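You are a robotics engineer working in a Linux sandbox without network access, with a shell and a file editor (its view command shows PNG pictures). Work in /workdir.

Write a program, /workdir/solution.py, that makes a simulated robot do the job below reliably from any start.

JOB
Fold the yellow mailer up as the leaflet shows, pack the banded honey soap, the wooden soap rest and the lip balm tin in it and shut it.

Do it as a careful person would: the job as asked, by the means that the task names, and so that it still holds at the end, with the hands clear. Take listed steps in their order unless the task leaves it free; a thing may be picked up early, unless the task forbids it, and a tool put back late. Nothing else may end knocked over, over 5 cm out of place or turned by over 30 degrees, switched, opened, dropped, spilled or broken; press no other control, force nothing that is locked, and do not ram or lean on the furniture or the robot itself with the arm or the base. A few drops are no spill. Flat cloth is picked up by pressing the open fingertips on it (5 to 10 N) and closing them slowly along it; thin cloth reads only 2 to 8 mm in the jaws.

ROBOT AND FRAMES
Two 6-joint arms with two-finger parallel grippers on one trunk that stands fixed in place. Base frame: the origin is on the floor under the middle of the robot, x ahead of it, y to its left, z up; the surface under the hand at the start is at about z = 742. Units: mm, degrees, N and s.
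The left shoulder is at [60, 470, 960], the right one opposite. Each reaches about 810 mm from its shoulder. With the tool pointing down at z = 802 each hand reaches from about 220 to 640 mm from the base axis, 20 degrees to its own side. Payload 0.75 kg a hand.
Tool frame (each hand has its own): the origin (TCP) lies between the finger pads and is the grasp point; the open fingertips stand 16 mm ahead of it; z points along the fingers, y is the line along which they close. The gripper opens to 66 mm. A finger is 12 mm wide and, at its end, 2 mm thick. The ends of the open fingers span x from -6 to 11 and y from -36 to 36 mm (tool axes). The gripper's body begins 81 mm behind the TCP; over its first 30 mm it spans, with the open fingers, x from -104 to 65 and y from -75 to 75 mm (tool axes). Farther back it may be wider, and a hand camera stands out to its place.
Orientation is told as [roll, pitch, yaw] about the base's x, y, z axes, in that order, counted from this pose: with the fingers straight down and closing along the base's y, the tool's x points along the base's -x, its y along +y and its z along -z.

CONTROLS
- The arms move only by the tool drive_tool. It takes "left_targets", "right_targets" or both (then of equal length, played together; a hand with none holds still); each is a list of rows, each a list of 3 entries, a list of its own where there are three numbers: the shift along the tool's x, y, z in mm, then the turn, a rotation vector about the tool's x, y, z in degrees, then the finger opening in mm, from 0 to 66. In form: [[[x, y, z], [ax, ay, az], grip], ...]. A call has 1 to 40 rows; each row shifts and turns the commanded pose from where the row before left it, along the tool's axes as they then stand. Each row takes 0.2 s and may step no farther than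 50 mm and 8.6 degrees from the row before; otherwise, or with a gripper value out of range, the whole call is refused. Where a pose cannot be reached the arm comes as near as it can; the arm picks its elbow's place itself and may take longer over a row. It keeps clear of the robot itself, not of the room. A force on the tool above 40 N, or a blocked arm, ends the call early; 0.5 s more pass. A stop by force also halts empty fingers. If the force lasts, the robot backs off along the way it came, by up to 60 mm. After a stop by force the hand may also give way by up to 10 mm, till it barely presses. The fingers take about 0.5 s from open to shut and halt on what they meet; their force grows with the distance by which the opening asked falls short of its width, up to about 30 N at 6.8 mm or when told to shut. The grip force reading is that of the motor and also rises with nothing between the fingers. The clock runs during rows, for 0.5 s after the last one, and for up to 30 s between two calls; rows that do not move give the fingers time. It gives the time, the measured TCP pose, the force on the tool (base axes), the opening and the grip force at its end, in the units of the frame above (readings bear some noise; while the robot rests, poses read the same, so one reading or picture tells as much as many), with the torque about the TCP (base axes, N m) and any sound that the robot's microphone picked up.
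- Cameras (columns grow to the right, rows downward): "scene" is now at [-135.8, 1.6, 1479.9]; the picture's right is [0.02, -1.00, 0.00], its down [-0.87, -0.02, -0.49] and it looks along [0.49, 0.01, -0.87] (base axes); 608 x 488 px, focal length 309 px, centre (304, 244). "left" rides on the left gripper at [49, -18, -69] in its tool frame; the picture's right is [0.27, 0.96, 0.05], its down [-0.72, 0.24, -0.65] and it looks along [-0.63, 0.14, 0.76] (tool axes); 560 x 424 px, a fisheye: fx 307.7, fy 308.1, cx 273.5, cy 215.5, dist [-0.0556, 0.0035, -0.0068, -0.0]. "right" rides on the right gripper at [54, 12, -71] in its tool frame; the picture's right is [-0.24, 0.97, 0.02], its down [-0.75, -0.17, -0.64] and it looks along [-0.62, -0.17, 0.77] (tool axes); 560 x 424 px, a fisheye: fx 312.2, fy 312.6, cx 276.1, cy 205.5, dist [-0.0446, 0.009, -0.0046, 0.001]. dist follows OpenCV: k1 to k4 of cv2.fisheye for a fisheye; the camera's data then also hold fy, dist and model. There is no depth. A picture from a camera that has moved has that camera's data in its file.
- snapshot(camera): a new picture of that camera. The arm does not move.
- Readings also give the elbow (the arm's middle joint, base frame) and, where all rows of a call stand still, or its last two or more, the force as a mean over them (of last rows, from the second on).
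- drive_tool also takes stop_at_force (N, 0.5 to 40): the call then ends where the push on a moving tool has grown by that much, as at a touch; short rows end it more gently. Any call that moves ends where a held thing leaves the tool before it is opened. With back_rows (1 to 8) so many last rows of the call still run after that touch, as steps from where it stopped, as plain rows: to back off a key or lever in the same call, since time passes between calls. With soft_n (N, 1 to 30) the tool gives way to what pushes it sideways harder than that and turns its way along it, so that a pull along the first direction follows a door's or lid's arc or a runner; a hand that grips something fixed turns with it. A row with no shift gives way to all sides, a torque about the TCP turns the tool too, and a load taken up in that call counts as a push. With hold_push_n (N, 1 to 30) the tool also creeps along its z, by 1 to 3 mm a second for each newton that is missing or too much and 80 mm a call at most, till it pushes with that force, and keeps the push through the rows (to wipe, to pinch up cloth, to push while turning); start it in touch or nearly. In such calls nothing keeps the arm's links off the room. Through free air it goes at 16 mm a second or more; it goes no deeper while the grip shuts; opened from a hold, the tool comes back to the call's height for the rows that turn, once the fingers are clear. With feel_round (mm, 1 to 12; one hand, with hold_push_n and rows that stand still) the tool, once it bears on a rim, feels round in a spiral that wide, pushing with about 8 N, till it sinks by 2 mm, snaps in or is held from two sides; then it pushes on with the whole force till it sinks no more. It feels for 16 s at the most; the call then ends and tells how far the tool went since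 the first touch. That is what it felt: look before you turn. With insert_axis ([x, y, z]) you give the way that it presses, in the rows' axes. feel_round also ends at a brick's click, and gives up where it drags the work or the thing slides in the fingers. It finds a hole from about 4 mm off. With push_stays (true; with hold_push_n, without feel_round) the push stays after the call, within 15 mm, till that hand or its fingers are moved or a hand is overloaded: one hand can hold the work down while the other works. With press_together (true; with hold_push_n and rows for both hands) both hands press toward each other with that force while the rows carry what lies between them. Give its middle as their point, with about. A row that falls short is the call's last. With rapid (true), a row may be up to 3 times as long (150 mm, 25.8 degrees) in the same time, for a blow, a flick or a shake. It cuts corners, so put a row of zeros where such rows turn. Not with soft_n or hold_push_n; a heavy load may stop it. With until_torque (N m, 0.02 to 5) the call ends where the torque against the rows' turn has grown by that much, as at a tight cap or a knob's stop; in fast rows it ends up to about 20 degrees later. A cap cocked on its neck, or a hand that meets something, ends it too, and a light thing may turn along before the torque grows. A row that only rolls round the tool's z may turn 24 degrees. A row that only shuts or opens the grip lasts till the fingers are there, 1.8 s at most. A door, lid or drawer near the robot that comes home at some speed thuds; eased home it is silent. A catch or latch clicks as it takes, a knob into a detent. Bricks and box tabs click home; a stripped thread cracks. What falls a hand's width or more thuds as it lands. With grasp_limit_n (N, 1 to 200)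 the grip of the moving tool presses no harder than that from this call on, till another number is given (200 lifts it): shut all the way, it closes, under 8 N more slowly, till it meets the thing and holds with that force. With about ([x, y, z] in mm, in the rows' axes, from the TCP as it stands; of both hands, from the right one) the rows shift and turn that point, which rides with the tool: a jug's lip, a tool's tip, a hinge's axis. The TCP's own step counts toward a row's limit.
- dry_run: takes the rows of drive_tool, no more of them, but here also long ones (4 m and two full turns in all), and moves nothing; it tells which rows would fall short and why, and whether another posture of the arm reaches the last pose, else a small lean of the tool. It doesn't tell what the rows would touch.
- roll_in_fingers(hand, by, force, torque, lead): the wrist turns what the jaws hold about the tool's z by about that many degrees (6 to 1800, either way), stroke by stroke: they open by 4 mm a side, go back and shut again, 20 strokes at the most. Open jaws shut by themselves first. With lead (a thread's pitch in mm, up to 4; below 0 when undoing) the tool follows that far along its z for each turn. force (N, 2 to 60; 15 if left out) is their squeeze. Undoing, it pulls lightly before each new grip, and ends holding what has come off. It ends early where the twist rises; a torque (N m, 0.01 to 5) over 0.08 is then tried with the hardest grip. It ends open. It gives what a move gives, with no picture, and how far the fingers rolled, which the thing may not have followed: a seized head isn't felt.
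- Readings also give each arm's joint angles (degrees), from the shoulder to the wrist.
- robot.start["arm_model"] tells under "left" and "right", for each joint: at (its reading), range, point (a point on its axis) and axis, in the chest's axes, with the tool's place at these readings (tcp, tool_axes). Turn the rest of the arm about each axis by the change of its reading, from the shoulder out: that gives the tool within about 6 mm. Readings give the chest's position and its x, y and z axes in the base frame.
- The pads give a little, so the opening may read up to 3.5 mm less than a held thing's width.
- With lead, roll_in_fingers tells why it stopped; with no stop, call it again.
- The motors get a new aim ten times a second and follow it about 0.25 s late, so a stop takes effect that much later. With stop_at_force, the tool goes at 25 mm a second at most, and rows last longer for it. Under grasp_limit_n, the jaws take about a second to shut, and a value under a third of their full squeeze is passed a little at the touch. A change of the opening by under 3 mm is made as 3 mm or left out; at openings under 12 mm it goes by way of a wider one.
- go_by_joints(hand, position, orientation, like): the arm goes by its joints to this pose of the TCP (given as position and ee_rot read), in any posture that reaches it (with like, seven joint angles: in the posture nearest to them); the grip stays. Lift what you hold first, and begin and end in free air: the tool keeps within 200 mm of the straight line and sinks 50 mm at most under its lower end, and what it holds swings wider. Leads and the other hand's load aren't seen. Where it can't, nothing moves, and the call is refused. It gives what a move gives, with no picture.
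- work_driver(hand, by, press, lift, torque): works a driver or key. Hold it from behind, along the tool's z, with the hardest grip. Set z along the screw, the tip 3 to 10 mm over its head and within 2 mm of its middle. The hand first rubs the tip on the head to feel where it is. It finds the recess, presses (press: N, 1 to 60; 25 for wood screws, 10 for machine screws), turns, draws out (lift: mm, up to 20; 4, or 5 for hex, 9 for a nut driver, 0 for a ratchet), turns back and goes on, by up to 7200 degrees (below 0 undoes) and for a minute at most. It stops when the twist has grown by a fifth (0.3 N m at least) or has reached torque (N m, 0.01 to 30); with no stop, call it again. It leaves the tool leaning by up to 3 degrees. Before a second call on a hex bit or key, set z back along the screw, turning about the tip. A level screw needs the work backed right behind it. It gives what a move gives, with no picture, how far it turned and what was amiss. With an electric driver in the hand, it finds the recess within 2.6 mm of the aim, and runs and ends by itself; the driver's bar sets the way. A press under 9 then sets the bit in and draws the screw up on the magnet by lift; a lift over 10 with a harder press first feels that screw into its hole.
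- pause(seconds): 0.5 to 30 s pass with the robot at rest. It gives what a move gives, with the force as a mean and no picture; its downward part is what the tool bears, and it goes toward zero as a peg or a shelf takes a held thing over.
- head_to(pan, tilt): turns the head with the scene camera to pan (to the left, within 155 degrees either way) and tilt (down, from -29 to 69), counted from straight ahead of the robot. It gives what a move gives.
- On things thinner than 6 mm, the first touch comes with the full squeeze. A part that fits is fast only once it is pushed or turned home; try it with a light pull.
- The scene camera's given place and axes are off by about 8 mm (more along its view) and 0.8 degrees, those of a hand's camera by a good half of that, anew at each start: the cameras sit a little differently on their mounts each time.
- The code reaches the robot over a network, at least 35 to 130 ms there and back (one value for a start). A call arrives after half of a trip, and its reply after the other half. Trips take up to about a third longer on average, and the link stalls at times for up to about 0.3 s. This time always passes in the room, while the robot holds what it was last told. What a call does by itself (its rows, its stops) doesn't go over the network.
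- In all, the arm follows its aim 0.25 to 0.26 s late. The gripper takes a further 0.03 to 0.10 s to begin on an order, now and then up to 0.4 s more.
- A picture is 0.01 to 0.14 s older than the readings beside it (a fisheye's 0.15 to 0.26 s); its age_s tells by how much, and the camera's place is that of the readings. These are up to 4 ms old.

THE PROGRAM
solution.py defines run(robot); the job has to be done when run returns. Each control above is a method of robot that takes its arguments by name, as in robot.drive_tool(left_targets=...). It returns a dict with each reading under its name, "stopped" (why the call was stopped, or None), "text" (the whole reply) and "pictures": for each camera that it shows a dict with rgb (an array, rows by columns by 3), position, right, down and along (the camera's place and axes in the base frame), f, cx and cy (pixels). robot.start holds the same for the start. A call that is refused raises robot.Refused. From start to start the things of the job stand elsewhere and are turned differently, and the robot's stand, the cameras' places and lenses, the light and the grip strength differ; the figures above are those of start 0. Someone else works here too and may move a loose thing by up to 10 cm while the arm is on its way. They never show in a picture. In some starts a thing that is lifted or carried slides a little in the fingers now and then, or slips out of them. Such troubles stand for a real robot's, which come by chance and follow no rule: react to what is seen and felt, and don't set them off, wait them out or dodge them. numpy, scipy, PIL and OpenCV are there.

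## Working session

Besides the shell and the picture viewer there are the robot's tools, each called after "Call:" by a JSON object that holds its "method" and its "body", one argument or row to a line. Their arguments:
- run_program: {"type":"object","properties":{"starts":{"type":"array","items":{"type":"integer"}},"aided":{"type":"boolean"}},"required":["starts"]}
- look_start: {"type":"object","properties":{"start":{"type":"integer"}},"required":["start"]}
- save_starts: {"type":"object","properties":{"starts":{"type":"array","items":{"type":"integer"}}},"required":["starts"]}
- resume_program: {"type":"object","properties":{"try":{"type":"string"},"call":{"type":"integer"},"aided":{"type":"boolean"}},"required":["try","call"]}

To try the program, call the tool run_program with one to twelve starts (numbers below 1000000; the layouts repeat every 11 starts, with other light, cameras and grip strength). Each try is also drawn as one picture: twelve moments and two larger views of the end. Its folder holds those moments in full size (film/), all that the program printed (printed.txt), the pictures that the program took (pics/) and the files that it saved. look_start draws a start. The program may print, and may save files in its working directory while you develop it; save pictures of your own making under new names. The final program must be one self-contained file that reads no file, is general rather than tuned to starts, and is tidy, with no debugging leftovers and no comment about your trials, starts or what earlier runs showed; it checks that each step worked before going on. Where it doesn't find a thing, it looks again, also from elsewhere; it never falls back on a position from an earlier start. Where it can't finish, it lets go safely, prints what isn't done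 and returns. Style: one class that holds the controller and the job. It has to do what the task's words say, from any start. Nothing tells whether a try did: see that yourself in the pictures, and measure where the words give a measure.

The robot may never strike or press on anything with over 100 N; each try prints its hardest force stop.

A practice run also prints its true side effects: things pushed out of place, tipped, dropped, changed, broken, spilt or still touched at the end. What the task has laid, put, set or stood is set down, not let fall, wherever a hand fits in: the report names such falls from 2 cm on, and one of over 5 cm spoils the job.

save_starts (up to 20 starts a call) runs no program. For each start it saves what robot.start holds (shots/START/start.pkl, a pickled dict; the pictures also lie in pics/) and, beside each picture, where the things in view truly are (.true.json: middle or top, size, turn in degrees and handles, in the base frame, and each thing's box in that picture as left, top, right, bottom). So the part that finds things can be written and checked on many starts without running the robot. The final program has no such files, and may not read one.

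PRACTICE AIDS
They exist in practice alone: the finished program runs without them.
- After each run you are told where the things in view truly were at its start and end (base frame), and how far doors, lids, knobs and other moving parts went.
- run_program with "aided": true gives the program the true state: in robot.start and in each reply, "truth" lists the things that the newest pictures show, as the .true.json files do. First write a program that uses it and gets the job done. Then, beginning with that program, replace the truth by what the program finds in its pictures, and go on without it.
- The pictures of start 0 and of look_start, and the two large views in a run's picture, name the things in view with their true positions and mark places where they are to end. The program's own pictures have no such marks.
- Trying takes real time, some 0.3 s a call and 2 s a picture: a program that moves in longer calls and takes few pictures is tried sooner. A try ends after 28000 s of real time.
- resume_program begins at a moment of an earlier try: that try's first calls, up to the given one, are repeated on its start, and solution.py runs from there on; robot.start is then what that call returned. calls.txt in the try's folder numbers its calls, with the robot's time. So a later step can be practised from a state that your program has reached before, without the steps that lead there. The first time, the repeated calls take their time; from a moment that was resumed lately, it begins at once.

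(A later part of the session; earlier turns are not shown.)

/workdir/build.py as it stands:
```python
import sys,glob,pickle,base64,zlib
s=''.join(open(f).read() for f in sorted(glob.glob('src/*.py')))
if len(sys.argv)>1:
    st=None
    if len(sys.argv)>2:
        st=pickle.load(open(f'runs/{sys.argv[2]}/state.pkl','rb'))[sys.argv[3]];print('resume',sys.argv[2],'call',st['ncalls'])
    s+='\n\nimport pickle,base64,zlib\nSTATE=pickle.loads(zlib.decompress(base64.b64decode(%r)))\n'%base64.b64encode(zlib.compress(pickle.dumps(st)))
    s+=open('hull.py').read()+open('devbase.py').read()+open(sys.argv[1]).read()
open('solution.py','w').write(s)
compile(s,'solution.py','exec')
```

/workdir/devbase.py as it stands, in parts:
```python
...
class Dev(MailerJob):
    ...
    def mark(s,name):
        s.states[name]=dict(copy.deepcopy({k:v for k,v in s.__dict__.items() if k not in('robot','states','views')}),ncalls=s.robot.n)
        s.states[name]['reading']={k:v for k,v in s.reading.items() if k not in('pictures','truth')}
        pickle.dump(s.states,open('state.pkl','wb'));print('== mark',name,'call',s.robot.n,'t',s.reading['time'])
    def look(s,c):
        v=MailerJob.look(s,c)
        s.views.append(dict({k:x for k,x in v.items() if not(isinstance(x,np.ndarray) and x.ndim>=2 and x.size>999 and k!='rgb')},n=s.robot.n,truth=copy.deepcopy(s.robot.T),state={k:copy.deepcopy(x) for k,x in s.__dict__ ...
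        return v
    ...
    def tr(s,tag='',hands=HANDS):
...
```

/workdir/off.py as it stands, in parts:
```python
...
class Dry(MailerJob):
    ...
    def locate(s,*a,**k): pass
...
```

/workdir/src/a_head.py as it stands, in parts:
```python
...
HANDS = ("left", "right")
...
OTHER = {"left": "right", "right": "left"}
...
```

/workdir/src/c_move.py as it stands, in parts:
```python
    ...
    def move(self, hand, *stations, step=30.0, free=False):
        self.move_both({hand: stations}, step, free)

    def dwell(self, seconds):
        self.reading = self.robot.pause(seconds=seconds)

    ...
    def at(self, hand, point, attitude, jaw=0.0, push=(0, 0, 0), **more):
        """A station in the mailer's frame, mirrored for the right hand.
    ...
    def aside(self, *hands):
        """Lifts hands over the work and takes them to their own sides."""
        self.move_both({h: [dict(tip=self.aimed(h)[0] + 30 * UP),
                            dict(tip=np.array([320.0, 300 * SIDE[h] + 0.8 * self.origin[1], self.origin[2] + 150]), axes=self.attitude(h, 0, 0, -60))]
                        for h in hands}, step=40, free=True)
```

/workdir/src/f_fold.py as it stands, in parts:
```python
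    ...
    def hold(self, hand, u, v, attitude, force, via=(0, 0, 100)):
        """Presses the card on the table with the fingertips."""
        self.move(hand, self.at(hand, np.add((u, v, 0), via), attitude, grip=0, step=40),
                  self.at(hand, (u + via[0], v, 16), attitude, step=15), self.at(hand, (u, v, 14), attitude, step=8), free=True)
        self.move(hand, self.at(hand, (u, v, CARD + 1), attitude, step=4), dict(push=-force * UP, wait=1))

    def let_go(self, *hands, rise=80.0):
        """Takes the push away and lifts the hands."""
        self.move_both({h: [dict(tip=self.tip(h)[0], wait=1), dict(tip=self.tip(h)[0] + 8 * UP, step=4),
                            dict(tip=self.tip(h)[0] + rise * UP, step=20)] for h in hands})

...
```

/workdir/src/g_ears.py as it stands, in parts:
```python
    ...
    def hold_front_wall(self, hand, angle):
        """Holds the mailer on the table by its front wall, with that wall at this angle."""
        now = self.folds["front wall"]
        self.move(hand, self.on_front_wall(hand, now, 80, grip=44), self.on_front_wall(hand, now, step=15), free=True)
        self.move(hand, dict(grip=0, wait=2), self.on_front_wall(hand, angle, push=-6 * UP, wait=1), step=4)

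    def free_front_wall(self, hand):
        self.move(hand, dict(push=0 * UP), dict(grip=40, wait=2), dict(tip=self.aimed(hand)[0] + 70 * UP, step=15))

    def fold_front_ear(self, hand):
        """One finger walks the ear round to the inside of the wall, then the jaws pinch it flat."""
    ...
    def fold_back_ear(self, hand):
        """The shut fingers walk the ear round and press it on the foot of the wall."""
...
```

```bash
cd /workdir && cat src/g_ears.py src/h_sides.py devbase.py off.py e1.py e2.py e3.py e4.py
```

```text
    # ------------------------------------------------------------------ ears

    def round_ear(self, sense, height, radius, angle):
        """A point on a circle about the crease of a front (sense -1) or back ear (1), this far up its wall."""
        wall = self.folds["back wall" if sense > 0 else "front wall"]
        along, inward = np.array([sense * cos(wall), 0, sin(wall)]), np.array([-sense * sin(wall), 0, cos(wall)])
        corner = np.array([sense * self.size[1] / 2, self.size[0] / 2 - 3 + radius * cos(angle), CARD / 2])
        return corner + height * along + radius * sin(angle) * inward

    def on_front_wall(self, hand, angle, out=0.0, **more):
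        """A station with the jaws round the front wall when it stands at this angle."""
        radius = self.size[2] - 26 + out
        point = (-self.size[1] / 2 - radius * cos(angle), self.size[0] / 2 - 50, radius * sin(angle) + CARD / 2)
        return self.at(hand, point, (0, 12, 90, max(angle, 70) - 90), **more)

    def hold_front_wall(self, hand, angle):
        """Holds the mailer on the table by its front wall, with that wall at this angle."""
        now = self.folds["front wall"]
        self.move(hand, self.on_front_wall(hand, now, 80, grip=44), self.on_front_wall(hand, now, step=15), free=True)
        self.move(hand, dict(grip=0, wait=2), self.on_front_wall(hand, angle, push=-6 * UP, wait=1), step=4)

    def free_front_wall(self, hand):
        self.move(hand, dict(push=0 * UP), dict(grip=40, wait=2), dict(tip=self.aimed(hand)[0] + 70 * UP, step=15))

    def fold_front_ear(self, hand):
        """One finger walks the ear round to the inside of the wall, then the jaws pinch it flat."""
        wall = self.round_ear(-1, 25, 28, 180)
        start = self.round_ear(-1, 25, 33, min(self.folds[hand + " front ear"], 45)) - (32, 0, 0)

        def finger(point, **more):
            grip = np.clip(point[0] - wall[0] + 28, 15, 66)
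            return self.at(hand, point, (0, 8, 90), -grip / 2, grip=grip, **more)
        self.move(hand, finger(start + 70 * UP), finger(start, step=15), free=True)
        self.move(hand, *[finger(self.round_ear(-1, 25, 33, t)) for t in range(-10, 151, 20)], step=8)
        self.move(hand, self.at(hand, wall + (3, 0, 0), (0, 8, 90), grip=20), dict(grip=0, wait=3), step=5)
        self.move(hand, finger(wall + (12, 0, 0)), *[finger(self.round_ear(-1, 30, 33, t)) for t in (130, 100, 70, 50)],
                  finger(self.round_ear(-1, 30, 33, 50) + 70 * UP, step=20), step=12)

    def fold_back_ear(self, hand):
        """The shut fingers walk the ear round and press it on the foot of the wall."""
        def finger(t, force=0.0, **more):
            height, *attitude = (np.interp(t, (30, 90, 140), ends) for ends in ((16, 14, 12), (-8, 9, 13), (52, 34, 8), (-90, -135, -165)))
            return self.at(hand, self.round_ear(1, height, 36, t), attitude, grip=0, push=(force, 0, 0), **more)
        start = self.round_ear(1, 20, 40, 0) + (22, 0, 0)
        self.move(hand, *[self.at(hand, start + off, (-12, 52, -90), grip=0) for off in ((0, 45, 70), (0, 30, 12))], free=True)
        self.move(hand, self.at(hand, start, (-12, 52, -90)), *[finger(t) for t in range(10, 91, 20)], step=8)
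        self.move(hand, *[finger(t) for t in range(110, 151, 20)], finger(164, 2.5, wait=2), step=8)
        self.move(hand, *[finger(t) for t in (140, 110, 80, 60)], self.at(hand, self.round_ear(1, 14, 60, 45) + 70 * UP, (0, 35, -90)), step=12)

    # ------------------------------------------------------------------ side walls

    def raise_side(self, hand):
        """Raises an outer side wall. The other hand tips the mailer up by its front wall to let the fingers under the edge."""
        c = self.cut(self.size)
        b, radius, holder = c["b"], c["h"] + c["top"] + c["inner"], OTHER[hand]

        def finger(v, z, force=0.0):
            u, inward, spin = (np.interp(z, (0, 100), ends) for ends in ((-15, -10), (36, 24), (0, 30)))
            return self.at(hand, (u, v, z), (0, inward, spin), grip=0, push=(0, -force, 0))
        self.hold_front_wall(holder, 80)
        self.locate()
        self.move(hand, finger(b + radius + 12, 100), finger(b + radius + 12, 20), free=True)
        self.move_both({holder: [dict(tip=self.aimed(holder)[0] + 28 * UP)], hand: [finger(b + radius + 10, 4)]}, step=6)
        self.move(hand, finger(b + radius - 6, 4, 1.5), step=4)
        self.move_both({holder: [self.on_front_wall(holder, 88, step=4), dict(push=-7 * UP)], hand: [finger(b + radius - 8, 12, 1.5)]}, step=2)
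        self.move(hand, *[finger(b + radius * cos(t) - 3, radius * sin(t) - 18, max(2 - t / 30, 0)) for t in (20, 30, 45, 60, 75)],
                  finger(b - 8, radius - 30), step=8)
        self.move(holder, self.on_front_wall(holder, 95, push=-5 * UP, wait=2), step=3)
        self.move(hand, finger(b + 40, radius - 30), finger(b + 110, radius - 35), finger(b + 130, radius + 20), step=12)
        self.free_front_wall(holder)

    def astride(self, hand, grip, height, **more):
        """A station with the outer finger on the outside of the upright side wall."""
        return self.at(hand, (-6, self.size[0] / 2 + 2, height), (10, grip / 12, -180), -grip / 2, grip=grip, **more)

    def roll_side(self, hand):
        """Rolls the inner half of a raised side wall over the ears. Ends with the double wall in the jaws."""
        c = self.cut(self.size)
        b, h, radius = c["b"], c["h"], c["inner"] - 14

        def finger(outer, inner, out=0.0):
            point = (-6, b + h * cos(outer) + radius * cos(inner) + 3 * sin(inner) + out, h * sin(outer) + radius * sin(inner) + 3 - 2 * cos(inner))
            return self.at(hand, point, (10, 5, -180), 33, grip=66)
        start = finger(40, 60, 20)
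        self.move(hand, dict(start, tip=start["tip"] + 50 * UP), start, free=True)
        self.move(hand, *[finger(*angles) for angles in ((45, 70), (62, 100), (72, 130), (80, 160))], step=8)
        self.move(hand, finger(85, 180), finger(87, 197), step=5)
        self.move(hand, self.astride(hand, 44, h - 28), step=4)
        self.move(hand, self.astride(hand, 30, h - 37), self.astride(hand, 20, h - 40), step=4)

    def draw_back_wall(self, hand):
        """Takes a back ear and turns it down onto the base, which sets the back wall upright."""
        a = self.size[1] / 2

        def on(t, **more):
            point = (a - 30 * sin(t) + 28 * cos(t), self.size[0] / 2 - 3, 30 * cos(t) + 28 * sin(t) + CARD / 2)
            return self.at(hand, point, (t - 66, 0, -180), **more)
        now = self.folds["back wall"]
        above = on(now, grip=44)
        self.move(hand, dict(above, tip=above["tip"] + 70 * UP), on(now, step=15), free=True)
        self.move(hand, dict(grip=0, wait=2), on(91, push=-5 * UP, wait=1), step=3)
import time,copy
np.set_printoptions(precision=1,suppress=True,linewidth=200)
LOG=[];PICS=[];QUIET=['let_go']
class Spy:
    def __init__(s,robot): s.r=robot;s.start=robot.start;s.Refused=robot.Refused;s.n=STATE['ncalls'] if STATE else 0;s.T={};s.fresh=set();s.eat(robot.start)
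    def eat(s,r):
        for t in r.get('truth') or []: n=t['name'].replace('yellow mailer ','');s.T[n]=t;s.fresh.add(n)
    def __getattr__(s,k):
        def f(**kw):
            r=getattr(s.r,k)(**kw);s.n+=1;s.eat(r)
            ex=[l for l in r['text'].split('\n') if not l.startswith(('left_','right_','time','chest','head','left joints','right joints','taken','stops so far'))]
            if ex and k!='dry_run': print('  !!',s.n,k,ex)
            return r
        return f
class Dev(MailerJob):
    def __init__(s,robot):
        spy=Spy(robot)
        if STATE:
            MailerJob.__init__(s,spy);s.__dict__.update({k:v for k,v in STATE.items() if k!='ncalls'});s.robot=spy
        else: MailerJob.__init__(s,spy)
        s.states={};s.views=[]
    def mark(s,name):
        s.states[name]=dict(copy.deepcopy({k:v for k,v in s.__dict__.items() if k not in('robot','states','views')}),ncalls=s.robot.n)
        s.states[name]['reading']={k:v for k,v in s.reading.items() if k not in('pictures','truth')}
        pickle.dump(s.states,open('state.pkl','wb'));print('== mark',name,'call',s.robot.n,'t',s.reading['time'])
    def look(s,c):
        v=MailerJob.look(s,c)
        s.views.append(dict({k:x for k,x in v.items() if not(isinstance(x,np.ndarray) and x.ndim>=2 and x.size>999 and k!='rgb')},n=s.robot.n,truth=copy.deepcopy(s.robot.T),state={k:copy.deepcopy(x) for k,x in s.__dict__.items() if k in('origin','yaw','size','zero','mount','folds')}))
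        return v
    def true_pose(s):
        m=s.robot.T['yellow mailer'];return np.array(m['centre']),m['yaw']+90
    def true_frame(s):
        c,y=s.true_pose()
        if not hasattr(s,'toff'): s.toff=(s.origin-c,s.yaw-y)
        return c+s.toff[0],y+s.toff[1]
    def true_folds(s): return {n:t['now'] for n,t in s.robot.T.items() if n in CREASES}
    def sync(s):
        o,s.yaw=s.true_frame();s.origin=np.r_[o[:2],s.origin[2]];s.folds.update(s.true_folds())
    def near(s,h):
        keep=s.origin,s.yaw;s.origin,s.yaw=s.true_frame()
        r=near(s,h,*s.tip(h),s.reading[h+'_grip_width'],s.true_folds(),3);s.origin,s.yaw=keep;return r
    def je(s,h):
        q=s.read_joints(h);Jp=s.jacobian(h,q);R=s.forward(h,q)[1]
        ax=np.array([to_rotvec(s.forward(h,q+d)[1]@R.T) for d in np.eye(6)])
        tau=Jp.T@np.array(s.reading[h+'_wrist_force'])/1000+ax@(np.array(s.reading[h+'_moment'])-np.cross(R@TIP/1000,s.reading[h+'_wrist_force']))
        print('      je',np.array2string(s.command[h]-q-s.sag[h],precision=2),'tau',np.array2string(-tau,precision=2))
    def note(s,tag): s.tr(tag,getattr(s,'last',HANDS))
    verbose=1
    def move_both(s,st,step=30.,free=False):
        import sys
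        f=sys._getframe(1)
        while f.f_code.co_name in('move',): f=f.f_back
        try: MailerJob.move_both(s,st,step,free)
        except Hindered: s.tr('HINDERED '+f.f_code.co_name);print('   apart',apart(s,*[(*s.tip(h),s.grip[h]) for h in HANDS]));raise
        if Dev.verbose and hasattr(s,'toff') and (not free or Dev.verbose>1 or max(np.linalg.norm(s.miss(h)) for h in st)>7) and f.f_code.co_name not in QUIET: s.tr(f.f_code.co_name[-9:],list(st))
    def locate(s,*a,**k):
        s.sync()
        if PICS:
            for c in PICS: s.look(c)
    def send(s,plans):
        r=MailerJob.send(s,plans);s.last=list(plans)
        for h in plans:
            LOG.append((h,s.command[h],s.aim[h],s.read_joints(h),s.reading[h+'_wrist_force'],s.reading[h+'_moment'],s.drag[h],s.push[h]))
            if np.abs(s.read_joints(h)-s.command[h])[3:].max()>8: print('  WRIST',s.robot.n,h,s.read_joints(h)[3:],s.command[h][3:])
        return r
    def dump(s): pickle.dump(s.views,open('views.pkl','wb'));pickle.dump(LOG,open('log.pkl','wb'))
    def tr(s,tag='',hands=HANDS):
        T=s.robot.T;ab=lambda n:''.join(w[0] for w in n.split()) if n!='lid' else n
        out=f'{s.robot.n} {tag}:'
        for h in hands:
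            out+=f" {h[0].upper()}{s.in_mailer(s.tip(h)[0]).round().astype(int)} m{(s.miss(h)@turn(2,s.yaw)).round().astype(int)} F{(np.array(s.reading[h+'_wrist_force'])@turn(2,s.yaw)).round().astype(int)} g{s.reading[h+'_grip_width']:.0f} <{s.near(h)}>"
        m=T.get('yellow mailer')
        if m:
            o,y=s.true_frame();out+=' '
            if np.abs(s.in_mailer(o)).max()>1.6 or abs(y-s.yaw)>.9 or m['tilt']: out+=f"box{s.in_mailer(o).round().astype(int)} y{y-s.yaw:.0f} t{m['tilt']} "
        last=Dev.__dict__.get('lastf',{})
        ch={n:t['now'] for n,t in sorted(T.items()) if 'now' in t and abs(t['now']-last.get(n,0))>1.5};Dev.lastf={**last,**ch}
        print(out+' '.join(f"{ab(n)}={x:.0f}" for n,x in ch.items()))
        s.robot.fresh=set()
def run(robot):
    J=Dev(robot)
    try: experiment(J)
    except Exception as e:
        import traceback;print('EXC',repr(e),[(f.name,f.line[:50]) for f in traceback.extract_tb(e.__traceback__)[1:]][-4:])
    finally: J.dump();print('.'+' '*2600)
"""offline helpers: J = job object with a saved state"""
import pickle,glob,numpy as np,cv2
np.set_printoptions(precision=1,suppress=True,linewidth=200)
exec(''.join(open(f).read() for f in sorted(glob.glob('/workdir/src/*.py'))))
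exec(open('/workdir/hull.py').read())
def load(run,mark):
    J=MailerJob.__new__(MailerJob);J.folds=dict.fromkeys(CREASES,0.);J.__dict__.update(pickle.load(open(f'/workdir/runs/{run}/state.pkl','rb'))[mark]);return J
def save(im,n='m'): cv2.imwrite(f'/workdir/view/{n}.png',np.ascontiguousarray(im[...,::-1]))
def chk(J,h,st,grip=0,folds=None,tag='',lim=8):
    q=J.joints_for(h,st['tip'],st['axes']);w=st['tip']-st['axes'][:,2]*216
    print(tag,h[0],'str %.0f'%J.stretch(h,st['tip'],st['axes']),'wx %.0f'%w[0],'q',q[3:].round().astype(int),near(J,h,st['tip'],st['axes'],st.get('grip',grip),folds,lim))
import sys
class Dry(MailerJob):
    """plays steps with perfect tracking and reports environment / joint / hand-hand trouble"""
    def __init__(s,X=380,Y=0,size=(212,114,61),z=735,yaw=0,folds={},show=False):
        st=pickle.load(open('/workdir/shots/0/start.pkl','rb'));MailerJob.__init__(s,type('R',(),dict(start=st)))
        s.origin=np.array([X,Y,z],float);s.size=np.array(size,float);s.yaw=yaw;s.touches=[0];s.folds.update(folds);s.show=show
        for h in HANDS: s.aim[h]=s.command[h]=s.joints_for(h,np.array([320,300*SIDE[h]+.8*Y,z+150.]),s.attitude(h,0,0,-60))
        s.aims={h:[] for h in HANDS};print('##',X,Y,size)
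    def read_joints(s,h): return s.aim[h] if hasattr(s,'aims') else MailerJob.read_joints(s,h)
    def motor_aim(s,h): s.aims[h].append(s.aim[h]);return MailerJob.motor_aim(s,h)
    def locate(s,*a,**k): pass
    def settle(s,*a,**k): pass
    def move_both(s,st,step=30.,free=False):
        f=sys._getframe(1)
        while f.f_code.co_name=='move': f=f.f_back
        s.aims={h:[s.aim[h]] for h in HANDS};P={h:s.plan(h,p,step) for h,p in st.items()};w={}
        def low(k,v,lim):
            if v<lim: w[k]=min(w.get(k,1e9),round(v))
        n=max(map(len,P.values()))
        for k in range(n):
            S={}
            for h in HANDS:
                A=s.aims[h];q=A[min(k+1,len(A)-1)];g=P[h][min(k,len(P[h])-1)][1] if h in P else s.grip[h]
                p,R=s.forward(h,q);S[h]=(p+R@TIP,R,g)
                if h not in P: continue
                m=np.minimum(q-JOINT_LOW,JOINT_HIGH-q);low(f'{h[0]} q{m.argmin()+1}lim',m.min(),3);low(h[0]+' jump',-np.abs(q-A[min(k,len(A)-1)]).max(),-22)
                b=S[h][0]-110*R[:,2]
                if b[2]<900: low(h[0]+' keepout',b[0],245)
                for nm,C in cloud(s,h,*S[h]).items():
                    if nm[0]!='f': low(f'{h[0]} {nm}/table',C[:,2].min()-s.origin[2],24)
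                    low(f'{h[0]} {nm}/plat',np.hypot(np.maximum(C[:,0]-170,0),np.maximum(np.abs(C[:,2]-815)-20,0)).min(),12)
            if k%2==0 or k==n-1: d=apart(s,S['left'],S['right']);low(f'hands {d[1]}/{d[2]}',d[0],14)
        for h in P: s.grip[h]=P[h][-1][1]
        if w or s.show: print(f.f_code.co_name,f.f_lineno-f.f_code.co_firstlineno,n,w,*[(s.in_mailer(s.aimed(h)[0]).round(),s.aim[h].round(),near(s,h,*s.aimed(h),s.grip[h])) for h in P if s.show])
CASES=[(380,0,(212,114,61)),(380,100,(186,113,54)),(390,100,(210,99,58))]
class Rec(Dry):
    """records the stations' end poses of a step"""
    def __init__(s,*a,**k):
        import io,contextlib
        with contextlib.redirect_stdout(io.StringIO()): Dry.__init__(s,*a,**k)
        s.rec={h:[] for h in HANDS}
    def move_both(s,st,step=30.,free=False):
        for h,P in st.items():
            for p in P:
                s.grip[h]=s.plan(h,[p],step)[-1][1];s.rec[h].append((*s.aimed(h),s.grip[h],s.aim[h]))
def card_gap(J,h,tip,axes,grip,folds=None,skip=('base',)):
    best=(99,'','');PP=J.panels(folds)
    for k,P in cloud(J,h,tip,axes,grip).items():
        Q=J.in_mailer(P)
        if k[0]!='f': best=min(best,(Q[:,2].min()-5,k,'table'))
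        for n,(C,nn) in PP.items():
            if n in skip: continue
            m=(np.abs((Q-C[0])@nn)<best[0]+2)&(Q>C.min(0)-best[0]-2).all(1)&(Q<C.max(0)+best[0]+2).all(1)
            if m.any(): best=min(best,(poly_dist(Q[m],C,nn).min(),k,n))
    return (round(best[0]),)+best[1:]
def best_hold(step,cands,folds,hfolds=None,top=6):
    """step(J,hand); candidates (u,v,att); worst clearance over CASES and both hands"""
    S=[]
    for c in CASES:
        for h in HANDS:
            R=Rec(*c,folds=folds);step(R,h)
            S.append((R,OTHER[h],cKDTree(np.vstack([np.vstack(list(cloud(R,h,*r[:3]).values()))[::2] for r in R.rec[h]]))))
    out=[]
    for u,v,att in cands:
        w=(99,)
        for R,h,T in S:
            st=R.at(h,(u,v,4),att);q=R.joints_for(h,st['tip'],st['axes'])
            d=T.query(np.vstack(list(cloud(R,h,st['tip'],st['axes'],0).values()))[::2],distance_upper_bound=60)[0].min()
            w=min(w,(round(min(d,60)*.7),'hands'),card_gap(R,h,st['tip'],st['axes'],0,hfolds),(round(abs(q[4])),'q5'),(round(175-abs(q[5])),'q6'))
            if len(out)>=top and w[0]<sorted(out)[-top][0][0]: break
        out.append((w,u,v,att))
    for o in sorted(out)[::-1][:top]: print(o)

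def experiment(J):
    J.overview()
    T=J.robot.T;c=J.cut(J.size);half=c['b']+2*c['h']+8
    Y=max(0,T['lip balm tin']['centre'][1]+25+half+35)
    print(J.origin,J.yaw,J.size,Y)
    J.place_blank(np.array([380.,Y]))
    print('true',J.true_pose())
    J.mark('placed')
    print('misfit',J.survey()[1],J.origin,J.yaw,J.size,T['yellow mailer'],J.zero,[J.lowest(h,q)-J.origin[2]-3 for h,q in J.touches])
    J.true_frame();J.mark('survey')

def end(J,n): J.aside(*HANDS);J.look('scene');J.locate();J.tr('end',[]);J.mark(n)
def experiment(J):
    J.raise_back();end(J,'back')
    J.raise_front();end(J,'front')

def experiment(J):
    for h in ('right','left'):
        J.hold(OTHER[h],J.size[1]/2-27,42,(0,12,90),14);J.locate()
        J.fold_back_ear(h);J.let_go(OTHER[h]);J.locate()
        J.hold_front_wall(OTHER[h],75);J.locate();J.fold_front_ear(h)
        J.free_front_wall(OTHER[h]);J.aside(*HANDS);J.look('scene');J.locate();J.tr('end');J.mark(h)

def experiment(J):
    h,o='left','right'
    J.raise_side(h);J.locate();J.mark('raised')
    J.draw_back_wall(o);J.locate();J.look('scene');J.mark('drawn')
    J.roll_side(h);J.mark('rolled')
    J.move(h,J.astride(h,10,20,wait=2))
    J.move(h,dict(grip=0,wait=3));J.look('scene');J.look('left');J.mark('pinched')
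    J.move(h,dict(grip=40,wait=3))
```

```bash
cd /workdir && cat hull.py mont.py; cat > e3.py <<'E'

def experiment(J):
    for h in ('right','left'):
        J.hold(OTHER[h],J.size[1]/2-27,42,(0,12,90),14,via=(-25,0,100));J.locate()
        J.fold_back_ear(h);J.let_go(OTHER[h]);J.locate()
        J.hold_front_wall(OTHER[h],75);J.locate();J.fold_front_ear(h)
        J.free_front_wall(OTHER[h]);J.aside(*HANDS);J.look('scene');J.locate();J.tr('end');J.mark(h)
E
python3 build.py e3.py 041_start0 front; ls runs/041_start0 runs/041_start0/pics
```

```text
from scipy.spatial import cKDTree
def _box(x,y,z,d=6):
    g=np.stack(np.meshgrid(*[np.linspace(a,b,int(abs(b-a)/d)+2) for a,b in (x,y,z)]),-1).reshape(-1,3)
    return g[np.any([np.isclose(g[:,i],e) for i,r in enumerate((x,y,z)) for e in r],0)]
_BODY=dict(rail=_box((-30,22),(-76,76),(-122,-90)),motor=_box((-42,20),(-20,20),(-230,-120)),d405=np.vstack([_box((-120,-65),(-22,22),(-155,-110)),_box((-65,-40),(-12,12),(-150,-130))]),cam=_box((42,63),(-22,22),(-110,-90)))
def hull(grip):
    f=[]
    for z in np.arange(0,91,3.):
        x0=np.interp(z,[0,68,76],[-4,-32,-24]);x1=np.interp(z,[0,66,76],[6,24,16]);y0=np.interp(z,[0,70],[0,6]);y1=np.interp(z,[0,50,70],[1.5,22,25])
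        for x in np.linspace(x0,x1,int((x1-x0)/5)+2):
            for y in (y0,(y0+y1)/2,y1): f.append((x,y+grip/2,-z))
    f=np.array(f)
    return dict(_BODY,fp=f,fm=f*[1,-1,1])
def poly_dist(P,C,n):
    A=C;B=np.roll(C,-1,0);E=B-A;D=P[:,None]-A
    s=(np.cross(E,D)@n);ins=(s>=0).all(1)|(s<=0).all(1)
    t=np.clip((D*E).sum(-1)/(E*E).sum(-1),0,1)
    return np.where(ins,np.abs(D[:,0]@n),np.linalg.norm(D-t[...,None]*E,axis=-1).min(1))-1.5
def cloud(J,h,tip,axes,grip):
    c={k:tip+p@axes.T for k,p in hull(grip).items()}
    q=J.joints_for(h,tip,axes)+J.zero[h];el=SHOULDER*[1,SIDE[h],1]+turn(2,q[0])@turn(1,q[1])@UPPER_ARM
    c['arm']=el+_box((-25,25),(-32,32),(0,320),12)@(turn(2,q[0])@turn(1,q[1]+q[2])).T
    return c
def near(J,h,tip,axes,grip,folds=None,lim=4):
    out=[]
    for k,P in cloud(J,h,tip,axes,grip).items():
        Q=J.in_mailer(P)
        if Q[:,2].min()<lim+3 and k[0]!='f': out.append(f'{k}/table {Q[:,2].min():.0f}')
        d=np.hypot(np.maximum(P[:,0]-170,0),np.maximum(np.abs(P[:,2]-815)-20,0)).min()
        if d<lim+6: out.append(f'{k}/PLAT {d:.0f}')
        for n,(C,nn) in J.panels(folds).items():
            d=poly_dist(Q,C,nn);i=d.argmin()
            if d[i]<lim: out.append(f"{k}{(tip-P[i])@axes[:,2]:.0f}/{''.join(w[0] for w in n.split()) if ' ' in n else n} {d[i]:.0f}")
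    return ','.join(out)
def apart(J,L,R):
    a,b=cloud(J,'left',*L),cloud(J,'right',*R);T={k:cKDTree(p) for k,p in b.items()}
    return min((round(T[m].query(p)[0].min()),k,m) for k,p in a.items() for m in b)
import sys
from PIL import Image, ImageDraw
def mont(files,out,cols=3,scale=1.0,rot=False,crop=None):
    ims=[]
    for f in files:
        im=Image.open(f).convert('RGB')
        if crop: im=im.crop(crop)
        if rot and 'scene' not in f: im=im.rotate(180)
        im=im.resize((int(im.width*scale),int(im.height*scale)),Image.LANCZOS)
        ImageDraw.Draw(im).text((3,3),'/'.join(f.split('/')[-3:]).replace('pics/',''),fill=(255,0,0))
        ims.append(im)
    w=max(i.width for i in ims);h=max(i.height for i in ims)
    W=Image.new('RGB',(w*min(cols,len(ims)),h*((len(ims)+cols-1)//cols)))
    for k,im in enumerate(ims): W.paste(im,((k%cols)*w,(k//cols)*h))
    W.save(out)
if __name__=='__main__':
    import argparse
    a=argparse.ArgumentParser();a.add_argument('files',nargs='+');a.add_argument('-o',default='view/m.png');a.add_argument('-c',type=int,default=3);a.add_argument('-s',type=float,default=1);a.add_argument('-r',action='store_true');a.add_argument('--crop',type=int,nargs=4)
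    a=a.parse_args();mont(a.files,a.o,a.c,a.s,a.r,a.crop)
resume 041_start0 call 75
runs/041_start0:
calls.txt
film
film.png
log.pkl
pics
printed.txt
solution.py
state.pkl
views.pkl

runs/041_start0/pics:
089_scene.json
089_scene.png
101_scene.json
101_scene.png
```

View /workdir/start0/pics/000_scene.png

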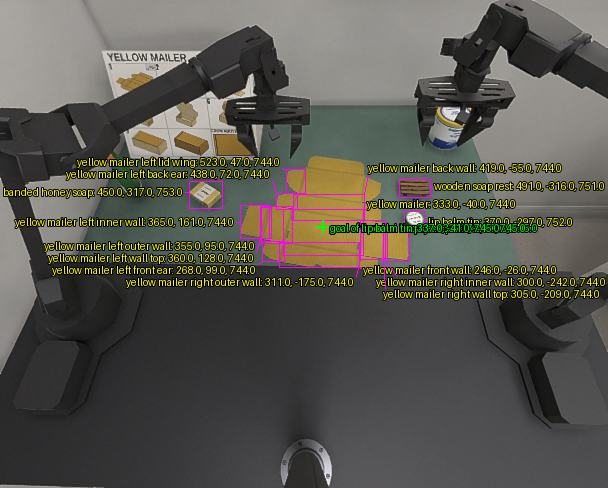

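Call:
{"method": "resume_program", "body": {
  "try": "041_start0",
  "call": 75,
  "aided": true
}}

```text
start 0: the program ran to its end; ended at 337 s after 33 calls; force stops 0; side effects: none; picture: runs/042_start0/film.png
truly, at the start (base frame, mm): yellow mailer middle [333.0, -40.0, 744.0], turned -99.0 degrees; banded honey soap middle [450.0, 317.0, 753.0], turned 56.0 degrees; yellow mailer inside top [337.0, -41.0, 745.0], turned -99.0 degrees; wooden soap rest middle [491.0, -316.0, 751.0], turned 89.0 degrees; lip balm tin middle [370.0, -297.0, 752.0], turned -73.0 degrees; yellow mailer left outer wall middle [355.0, 95.0, 744.0], turned to -0.0 degrees (shut 90.0, open 0.0); yellow mailer left wall top middle [360.0, 128.0, 744.0], turned to 0.0 degrees (shut 90.0, open 0.0); yellow mailer left front ear middle [268.0, 99.0, 744.0], turned to -0.0 degrees (shut 90.0, open 0.0); yellow mailer left inner wall middle [365.0, 161.0, 744.0], turned to 0.0 degrees (shut 90.0, open 0.0); yellow mailer left back ear middle [438.0, 72.0, 744.0], turned to 0.0 degrees (shut 90.0, open 0.0); yellow mailer front wall middle [246.0, -26.0, 744.0], turned to 0.0 degrees (shut 90.0, open 0.0); yellow mailer back wall middle [419.0, -55.0, 744.0], turned to -0.0 degrees (shut 90.0, open 0.0); yellow mailer right inner wall middle [300.0, -242.0, 744.0], turned to 0.0 degrees (shut 90.0, open 0.0); yellow mailer right wall top middle [305.0, -209.0, 744.0], turned to 0.0 degrees (shut 90.0, open 0.0); yellow mailer right outer wall middle [311.0, -175.0, 744.0], turned to 0.0 degrees (shut 90.0, open 0.0); yellow mailer left lid wing middle [523.0, 47.0, 744.0], turned to 0.0 degrees (shut 90.0, open 0.0)
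truly, at the end (base frame, mm): yellow mailer middle [392.0, 13.0, 744.0], turned -94.0 degrees; banded honey soap middle [450.0, 317.0, 753.0], turned 56.0 degrees; yellow mailer inside top [396.0, 13.0, 745.0], turned -94.0 degrees; wooden soap rest middle [491.0, -316.0, 751.0], turned 89.0 degrees; lip balm tin middle [370.0, -297.0, 752.0], turned -73.0 degrees; yellow mailer right inner wall middle [377.0, -190.0, 744.0], turned to -0.1 degrees (shut 90.0, open 0.0); yellow mailer left inner wall middle [407.0, 217.0, 744.0], turned to -0.0 degrees (shut 90.0, open 0.0); yellow mailer right wall top middle [380.0, -157.0, 744.0], turned to 0.0 degrees (shut 90.0, open 0.0); yellow mailer left wall top middle [404.0, 184.0, 744.0], turned to 0.0 degrees (shut 90.0, open 0.0); yellow mailer left front ear middle [359.0, 118.0, 778.0], turned to 91.5 degrees (shut 90.0, open 0.0); yellow mailer right outer wall middle [382.0, -123.0, 744.0], turned to 0.3 degrees (shut 90.0, open 0.0); yellow mailer right front ear middle [345.0, -84.0, 778.0], turned to 93.3 degrees (shut 90.0, open 0.0); yellow mailer left outer wall middle [402.0, 150.0, 744.0], turned to 0.1 degrees (shut 90.0, open 0.0); yellow mailer right lid wing middle [495.0, -112.0, 848.0], turned to 0.1 degrees (shut 90.0, open 0.0); yellow mailer right back ear middle [433.0, -92.0, 781.0], turned to 90.7 degrees (shut 90.0, open 0.0); yellow mailer left back ear middle [448.0, 112.0, 781.0], turned to 90.5 degrees (shut 90.0, open 0.0)
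truly, parts that move: yellow mailer left outer wall turns from 90 (shut) to 0 (open) degrees: -0 at the start, -2.2 to 0.5 on the way, 0.1 at the end; yellow mailer left wall top turns from 90 (shut) to 0 (open) degrees: 0 at the start, 0 to 0.1 on the way, 0 at the end; yellow mailer left front ear turns from 90 (shut) to 0 (open) degrees: -0 at the start, -63.3 to 172 on the way, 91.5 at the end; yellow mailer left inner wall turns from 90 (shut) to 0 (open) degrees: 0 at the start, 0 to 0 on the way, -0 at the end; yellow mailer left back ear turns from 90 (shut) to 0 (open) degrees: 0 at the start, -0.1 to 172 on the way, 90.5 at the end; yellow mailer front wall turns from 90 (shut) to 0 (open) degrees: 0 at the start, -22.7 to 156.3 on the way, 75.7 at the end; yellow mailer back wall turns from 90 (shut) to 0 (open) degrees: -0 at the start, -0 to 137.1 on the way, 62.2 at the end; yellow mailer right inner wall turns from 90 (shut) to 0 (open) degrees: 0 at the start, -0.1 to 0 on the way, -0.1 at the end
```

```bash
cd /workdir && ./p; ls runs/042_start0/pics; python3 build.py e4.py 042_start0 left
```

```text
## /workdir/runs/042_start0
77 hold: L[32 40 4] m[2 -2 0] F[-2 1 20] g0 <rail90/lid -1,rail95/llw 1,fp-0/base -0,fm-0/base -0> box[4 2 0] y-2 t0 bw=63 fw=86 lfe=-35 rfe=-35
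79 _back_ear: R[37 -105 29] m[5 -2 -2] F[0 -1 -2] g0 <fp-0/rbe 1,fm0/rbe -0> rbe=94
80 _back_ear: R[58 -71 15] m[4 -3 -1] F[-5 -3 2] g0 <fp-0/rbe -1,fm0/rbe -1> bw=48 rbe=172
81 _back_ear: R[26 -145 101] m[0 0 -2] F[0 1 -1] g0 <> bw=59 rbe=91
84 ront_wall: L[-67 55 37] m[-1 0 1] F[1 -3 4] g2 <fp0/fw -1,fm-0/fw 1> box[-3 0 1] y0 t1 fw=75 lfe=-33 rfe=-32
87 front_ear: R[-62 -79 29] m[7 -5 -1] F[-1 -3 1] g44 <fp-0/rfe 1> box[7 7 1] y2 t0 rfe=156
88 front_ear: R[-58 -76 26] m[2 -1 0] F[-1 -1 0] g7 <fp0/rfe -0,fm33/fw -1,fm36/rfe -0> box[-1 4 0] y1 t0 bw=61 fw=83 rfe=172
89 front_ear: R[-66 -123 107] m[0 1 1] F[1 1 -2] g52 <> box[2 3 0] y0 t0 fw=76 lfe=-31 rfe=93
90 ront_wall: L[-63 55 105] m[0 -1 0] F[0 -1 -1] g40 <> box[2 3 0] y0 t1 
92 end: L[-99 288 153] m[-1 0 3] F[2 0 -1] g40 <> R[-52 -309 153] m[-1 1 3] F[2 2 -1] g52 <> box[0 0 0] y0 t1 
== mark right call 92 t 275.0
94 hold: R[33 -41 4] m[3 1 0] F[0 -2 20] g0 <rail90/lid -1,rail95/rlw 0,fp0/base 0,fm0/base 0> box[0 0 0] y1 t0 bw=60 fw=80
96 _back_ear: L[34 107 29] m[1 4 -3] F[2 0 -2] g0 <fp0/lbe -1,fm0/lbe 0> lbe=90
97 _back_ear: L[58 71 16] m[3 4 -1] F[-4 2 2] g0 <fp0/lbe 0,fm0/lbe 0> box[0 0 0] y-1 t0 bw=50 lbe=172
98 _back_ear: L[27 147 102] m[-1 2 -3] F[0 0 -2] g0 <> box[0 0 0] y-1 t0 bw=59 lbe=91
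101 ront_wall: R[-63 -59 33] m[3 -3 -3] F[1 2 2] g2 <fp0/fw 0,fm0/fw -1> box[2 -1 1] y-1 t0 fw=76
103 front_ear: L[-66 78 28] m[4 4 -2] F[-1 2 1] g44 <fm-0/lfe 1> box[1 -3 0] y-1 t0 lfe=153
104 front_ear: L[-60 74 25] m[1 0 0] F[-3 1 2] g7 <fp33/fw -1,fp36/lfe -0,fm0/lfe -0> box[-3 -3 0] y-1 t0 bw=62 fw=83 lfe=172
105 front_ear: L[-64 125 107] m[2 2 0] F[0 0 -2] g51 <> box[-3 -1 0] y0 t0 fw=76 lfe=92
106 ront_wall: R[-67 -55 104] m[0 0 -2] F[1 1 -1] g40 <> box[-3 -1 0] y0 t0 
108 end: L[-99 292 151] m[-1 1 1] F[2 -2 0] g51 <> R[-54 -304 154] m[-3 2 4] F[2 1 -1] g40 <> 
== mark left call 108 t 336.5
. 
102_scene.json
102_scene.png
123_scene.json
123_scene.png
142_scene.json
142_scene.png
resume 042_start0 call 108
```

Call:
{"method": "resume_program", "body": {
  "try": "042_start0",
  "call": 108,
  "aided": true
}}

```text
start 0: the program ran to its end; ended at 415 s after 25 calls; force stops 0; side effects: gift right back ear is still touched; gift left inner is still touched; picture: runs/043_start0/film.png
truly, at the start (base frame, mm): yellow mailer middle [333.0, -40.0, 744.0], turned -99.0 degrees; banded honey soap middle [450.0, 317.0, 753.0], turned 56.0 degrees; yellow mailer inside top [337.0, -41.0, 745.0], turned -99.0 degrees; wooden soap rest middle [491.0, -316.0, 751.0], turned 89.0 degrees; lip balm tin middle [370.0, -297.0, 752.0], turned -73.0 degrees; yellow mailer left outer wall middle [355.0, 95.0, 744.0], turned to -0.0 degrees (shut 90.0, open 0.0); yellow mailer left wall top middle [360.0, 128.0, 744.0], turned to 0.0 degrees (shut 90.0, open 0.0); yellow mailer left front ear middle [268.0, 99.0, 744.0], turned to -0.0 degrees (shut 90.0, open 0.0); yellow mailer left inner wall middle [365.0, 161.0, 744.0], turned to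 0.0 degrees (shut 90.0, open 0.0); yellow mailer left back ear middle [438.0, 72.0, 744.0], turned to 0.0 degrees (shut 90.0, open 0.0); yellow mailer front wall middle [246.0, -26.0, 744.0], turned to 0.0 degrees (shut 90.0, open 0.0); yellow mailer back wall middle [419.0, -55.0, 744.0], turned to -0.0 degrees (shut 90.0, open 0.0); yellow mailer right inner wall middle [300.0, -242.0, 744.0], turned to 0.0 degrees (shut 90.0, open 0.0); yellow mailer right wall top middle [305.0, -209.0, 744.0], turned to 0.0 degrees (shut 90.0, open 0.0); yellow mailer right outer wall middle [311.0, -175.0, 744.0], turned to 0.0 degrees (shut 90.0, open 0.0); yellow mailer left lid wing middle [523.0, 47.0, 744.0], turned to 0.0 degrees (shut 90.0, open 0.0)
truly, at the end (base frame, mm): yellow mailer middle [396.0, 10.0, 744.0], turned -98.0 degrees; banded honey soap middle [450.0, 317.0, 753.0], turned 56.0 degrees; yellow mailer inside top [400.0, 9.0, 745.0], turned -98.0 degrees; wooden soap rest middle [491.0, -316.0, 751.0], turned 89.0 degrees; lip balm tin middle [370.0, -297.0, 752.0], turned -73.0 degrees; yellow mailer left outer wall middle [411.0, 115.0, 775.0], turned to 89.0 degrees (shut 90.0, open 0.0); yellow mailer right back ear middle [412.0, -97.0, 772.0], turned to 88.4 degrees (shut 90.0, open 0.0); yellow mailer left inner wall middle [408.0, 97.0, 777.0], turned to 58.7 degrees (shut 90.0, open 0.0); yellow mailer left wall top middle [411.0, 112.0, 805.0], turned to 97.5 degrees (shut 90.0, open 0.0); yellow mailer left back ear middle [442.0, 107.0, 772.0], turned to 89.5 degrees (shut 90.0, open 0.0); yellow mailer right front ear middle [350.0, -86.0, 772.0], turned to 93.2 degrees (shut 90.0, open 0.0); yellow mailer right outer wall middle [376.0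, -125.0, 744.0], turned to 0.1 degrees (shut 90.0, open 0.0); yellow mailer right wall top middle [371.0, -159.0, 744.0], turned to 0.0 degrees (shut 90.0, open 0.0); yellow mailer right lid wing middle [433.0, -114.0, 861.0], turned to 0.1 degrees (shut 90.0, open 0.0); yellow mailer right inner wall middle [366.0, -192.0, 744.0], turned to -0.1 degrees (shut 90.0, open 0.0); yellow mailer front wall middle [340.0, 18.0, 774.0], turned to 91.2 degrees (shut 90.0, open 0.0)
truly, parts that move: yellow mailer left outer wall turns from 90 (shut) to 0 (open) degrees: -0 at the start, -0 to 90.4 on the way, 89 at the end; yellow mailer left wall top turns from 90 (shut) to 0 (open) degrees: 0 at the start, 0 to 98.3 on the way, 97.5 at the end; yellow mailer left front ear turns from 90 (shut) to 0 (open) degrees: -0 at the start, -35 to 172 on the way, 89.5 at the end; yellow mailer left inner wall turns from 90 (shut) to 0 (open) degrees: 0 at the start, 0 to 62.4 on the way, 58.7 at the end; yellow mailer left back ear turns from 90 (shut) to 0 (open) degrees: 0 at the start, 0 to 172 on the way, 89.5 at the end; yellow mailer front wall turns from 90 (shut) to 0 (open) degrees: 0 at the start, 0 to 92.4 on the way, 91.2 at the end; yellow mailer back wall turns from 90 (shut) to 0 (open) degrees: -0 at the start, -0 to 90.9 on the way, 90.9 at the end; yellow mailer right inner wall turns from 90 (shut) to 0 (open) degrees: 0 at the start, -0.1 to 0 on the way, -0.1 at the end
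```

```bash
cd /workdir && ./p
```

```text
## /workdir/runs/043_start0
110 ront_wall: R[-64 -57 31] m[0 -2 -5] F[-1 -1 6] g2 <fp0/fw 0,fm0/fw -1> box[-2 1 0] y0 t0 bw=62 fw=80 lbe=90 lfe=92 rbe=91 rfe=93
112 aise_side: R[-62 -57 61] m[-1 0 -3] F[1 0 -2] g2 <> L[-16 241 3] m[-1 -1 -1] F[-1 0 1] g0 <> box[-2 1 15] y0 t15 fw=66
113 aise_side: L[-10 230 3] m[4 3 -1] F[-2 4 1] g0 <fm12/liw 0> box[1 -2 15] y-1 t15 
114 aise_side: R[-56 -59 32] m[2 -4 -5] F[0 -4 8] g2 <fp0/fw 1,fm3/fw -1> L[-10 225 14] m[5 0 2] F[2 3 -2] g0 <fm18/liw -0> box[1 -2 0] y-1 t0 fw=88 liw=6 low=9 lwt=6
115 aise_side: L[-8 101 97] m[2 3 0] F[-1 2 1] g0 <fp-0/liw -0,fm0/liw -1> box[3 -3 0] y-2 t0 low=90
116 aise_side: R[-53 -57 32] m[1 -2 -5] F[-3 -6 8] g2 <fp0/fw 0,fm0/fw -1> box[4 -2 0] y-2 t0 fw=92
117 aise_side: L[-10 236 148] m[0 1 1] F[0 0 -2] g0 <> box[4 -1 0] y-2 t0 liw=1 low=45 lwt=1
118 ront_wall: R[-52 -55 105] m[2 1 -2] F[1 0 -1] g40 <> box[4 -1 0] y-2 t0 
== mark raised call 118 t 368.9
121 back_wall: R[26 -105 26] m[0 -3 -3] F[1 3 0] g2 <fp0/rbe -1,fm0/rbe 0> box[2 -2 0] y-2 t0 bw=91 rbe=89
== mark drawn call 122 t 388.7
125 roll_side: L[-5 109 79] m[1 1 2] F[-3 3 4] g66 <fp0/liw -1> box[3 -6 0] y1 t0 liw=23 low=90 lwt=36
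126 roll_side: L[-1 98 55] m[4 0 4] F[1 0 4] g66 <fp0/liw 0> box[3 -6 0] y0 t0 liw=41 lwt=68
127 roll_side: L[-6 83 37] m[0 -3 3] F[-3 2 2] g44 <fp-0/liw -0,fm-0/low 3> box[1 -5 0] y0 t0 liw=38 lwt=91
128 roll_side: L[-5 91 29] m[1 -7 7] F[-1 0 9] g22 <fp0/liw -1,fm-0/low -1> box[2 -5 0] y0 t0 liw=61 lwt=98
== mark rolled call 128 t 410.3
129 xperiment: L[-5 91 29] m[1 -11 9] F[-1 -2 12] g20 <fp0/liw -0,fm-0/lfe 2,fm-0/low -1,fm33/lwt 3> box[2 -5 0] y0 t0 lfe=90
130 xperiment: L[-5 91 29] m[1 -11 9] F[-1 -2 12] g20 <fp-0/liw -0,fm0/lfe 2,fm0/low -1,fm33/lwt 2> box[2 -5 0] y0 t0 
== mark pinched call 132 t 412.9
133 xperiment: L[-8 98 21] m[-2 -5 1] F[1 -1 2] g40 <fp0/liw 0> liw=59
. 
```

```bash
cd /workdir; ls runs/043_start0/pics runs/043_start0/film; python3 mont.py $(ls runs/043_start0/pics/*.png | tail -2) -c 2 -s 1.6
```

```text
runs/043_start0/film:
00_212s.png
01_227s.png
02_256s.png
03_275s.png
04_290s.png
05_306s.png
06_337s.png
07_355s.png
08_378s.png
09_389s.png
10_413s.png
11_415s.png

runs/043_start0/pics:
144_scene.json
144_scene.png
160_scene.json
160_scene.png
170_scene.json
170_scene.png
171_left.json
171_left.png
```

View /workdir/view/m.png

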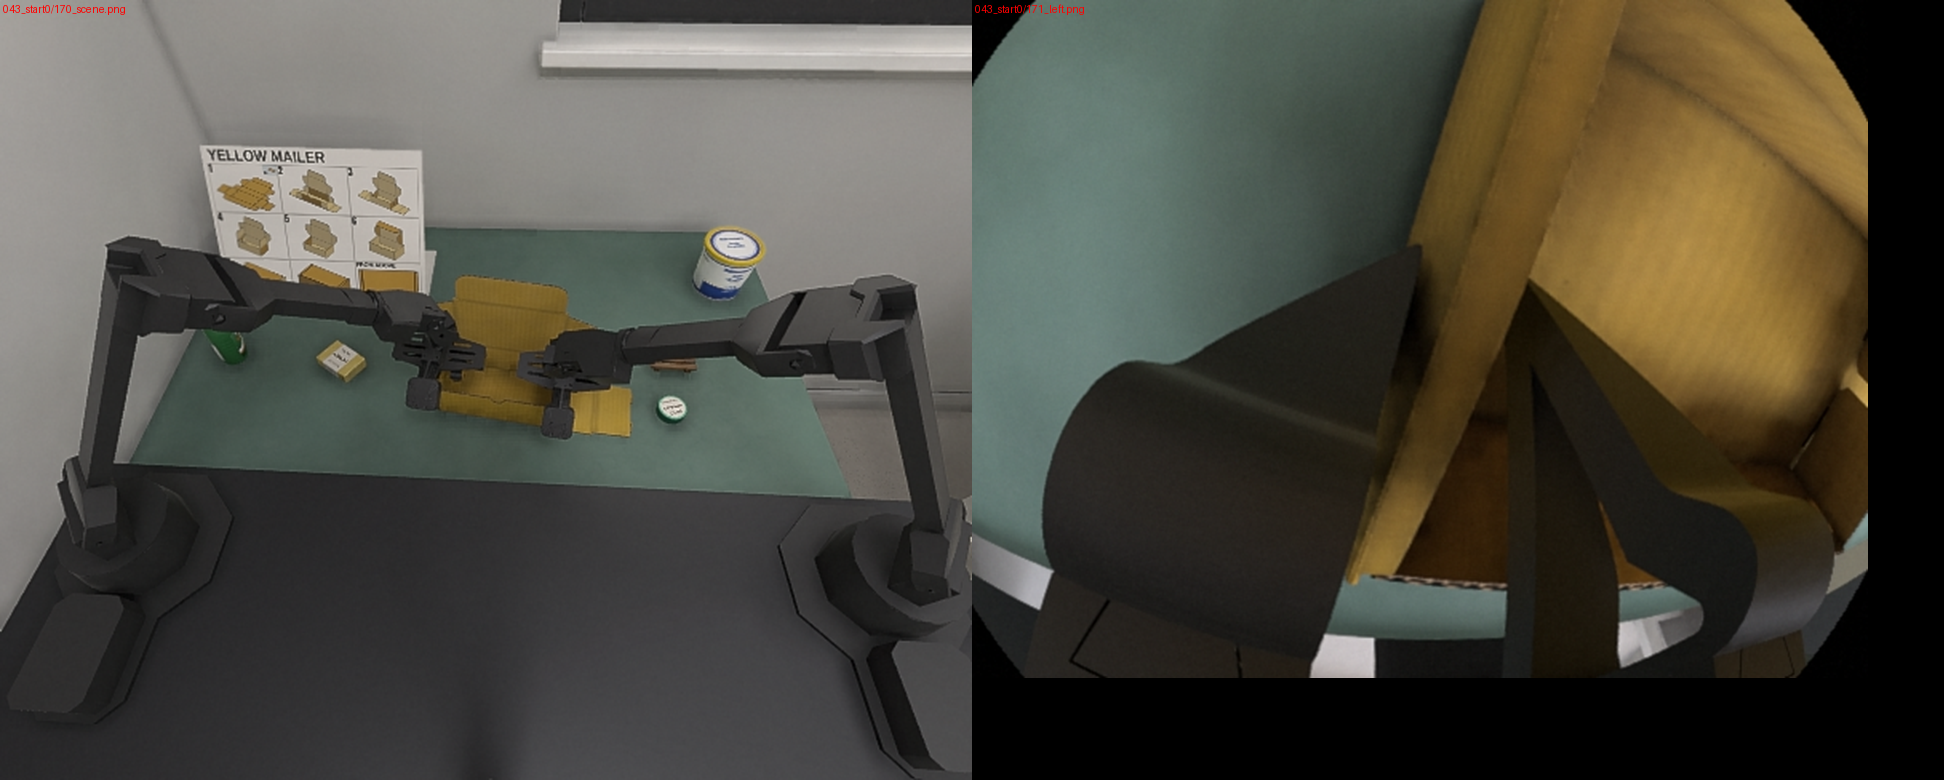

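```bash
cd /workdir && sed -i "s/ g{s.reading\[h+'_grip_width'\]:.0f} </ g{s.reading[h+'_grip_width']:.0f}:{s.reading[h+'_finger_force']:.0f} </" devbase.py && cat > e5.py <<'E'

def experiment(J):
    h,o='left','right'
    b=J.size[0]/2
    J.locate()
    def st(g,z,**k): return J.at(h,(-6,b+2-g/2,z),(10,0,-180),grip=g,**k)
    J.move(h,dict(grip=36,wait=2),st(36,13),step=4)
    J.move(h,st(24,13,wait=2),step=4)
    J.move(h,st(16,13,wait=2),step=4)
    J.move(h,st(10,13),dict(grip=0,wait=5),step=4)
    J.dwell(3);J.tr('dwell',[h])
    J.look('right')
    J.move(h,dict(grip=60,wait=3))
    J.move(h,st(60,100),step=10)
    J.look('right');J.look('scene')
E
python3 build.py e5.py 043_start0 pinched
```

```text
resume 043_start0 call 132
```

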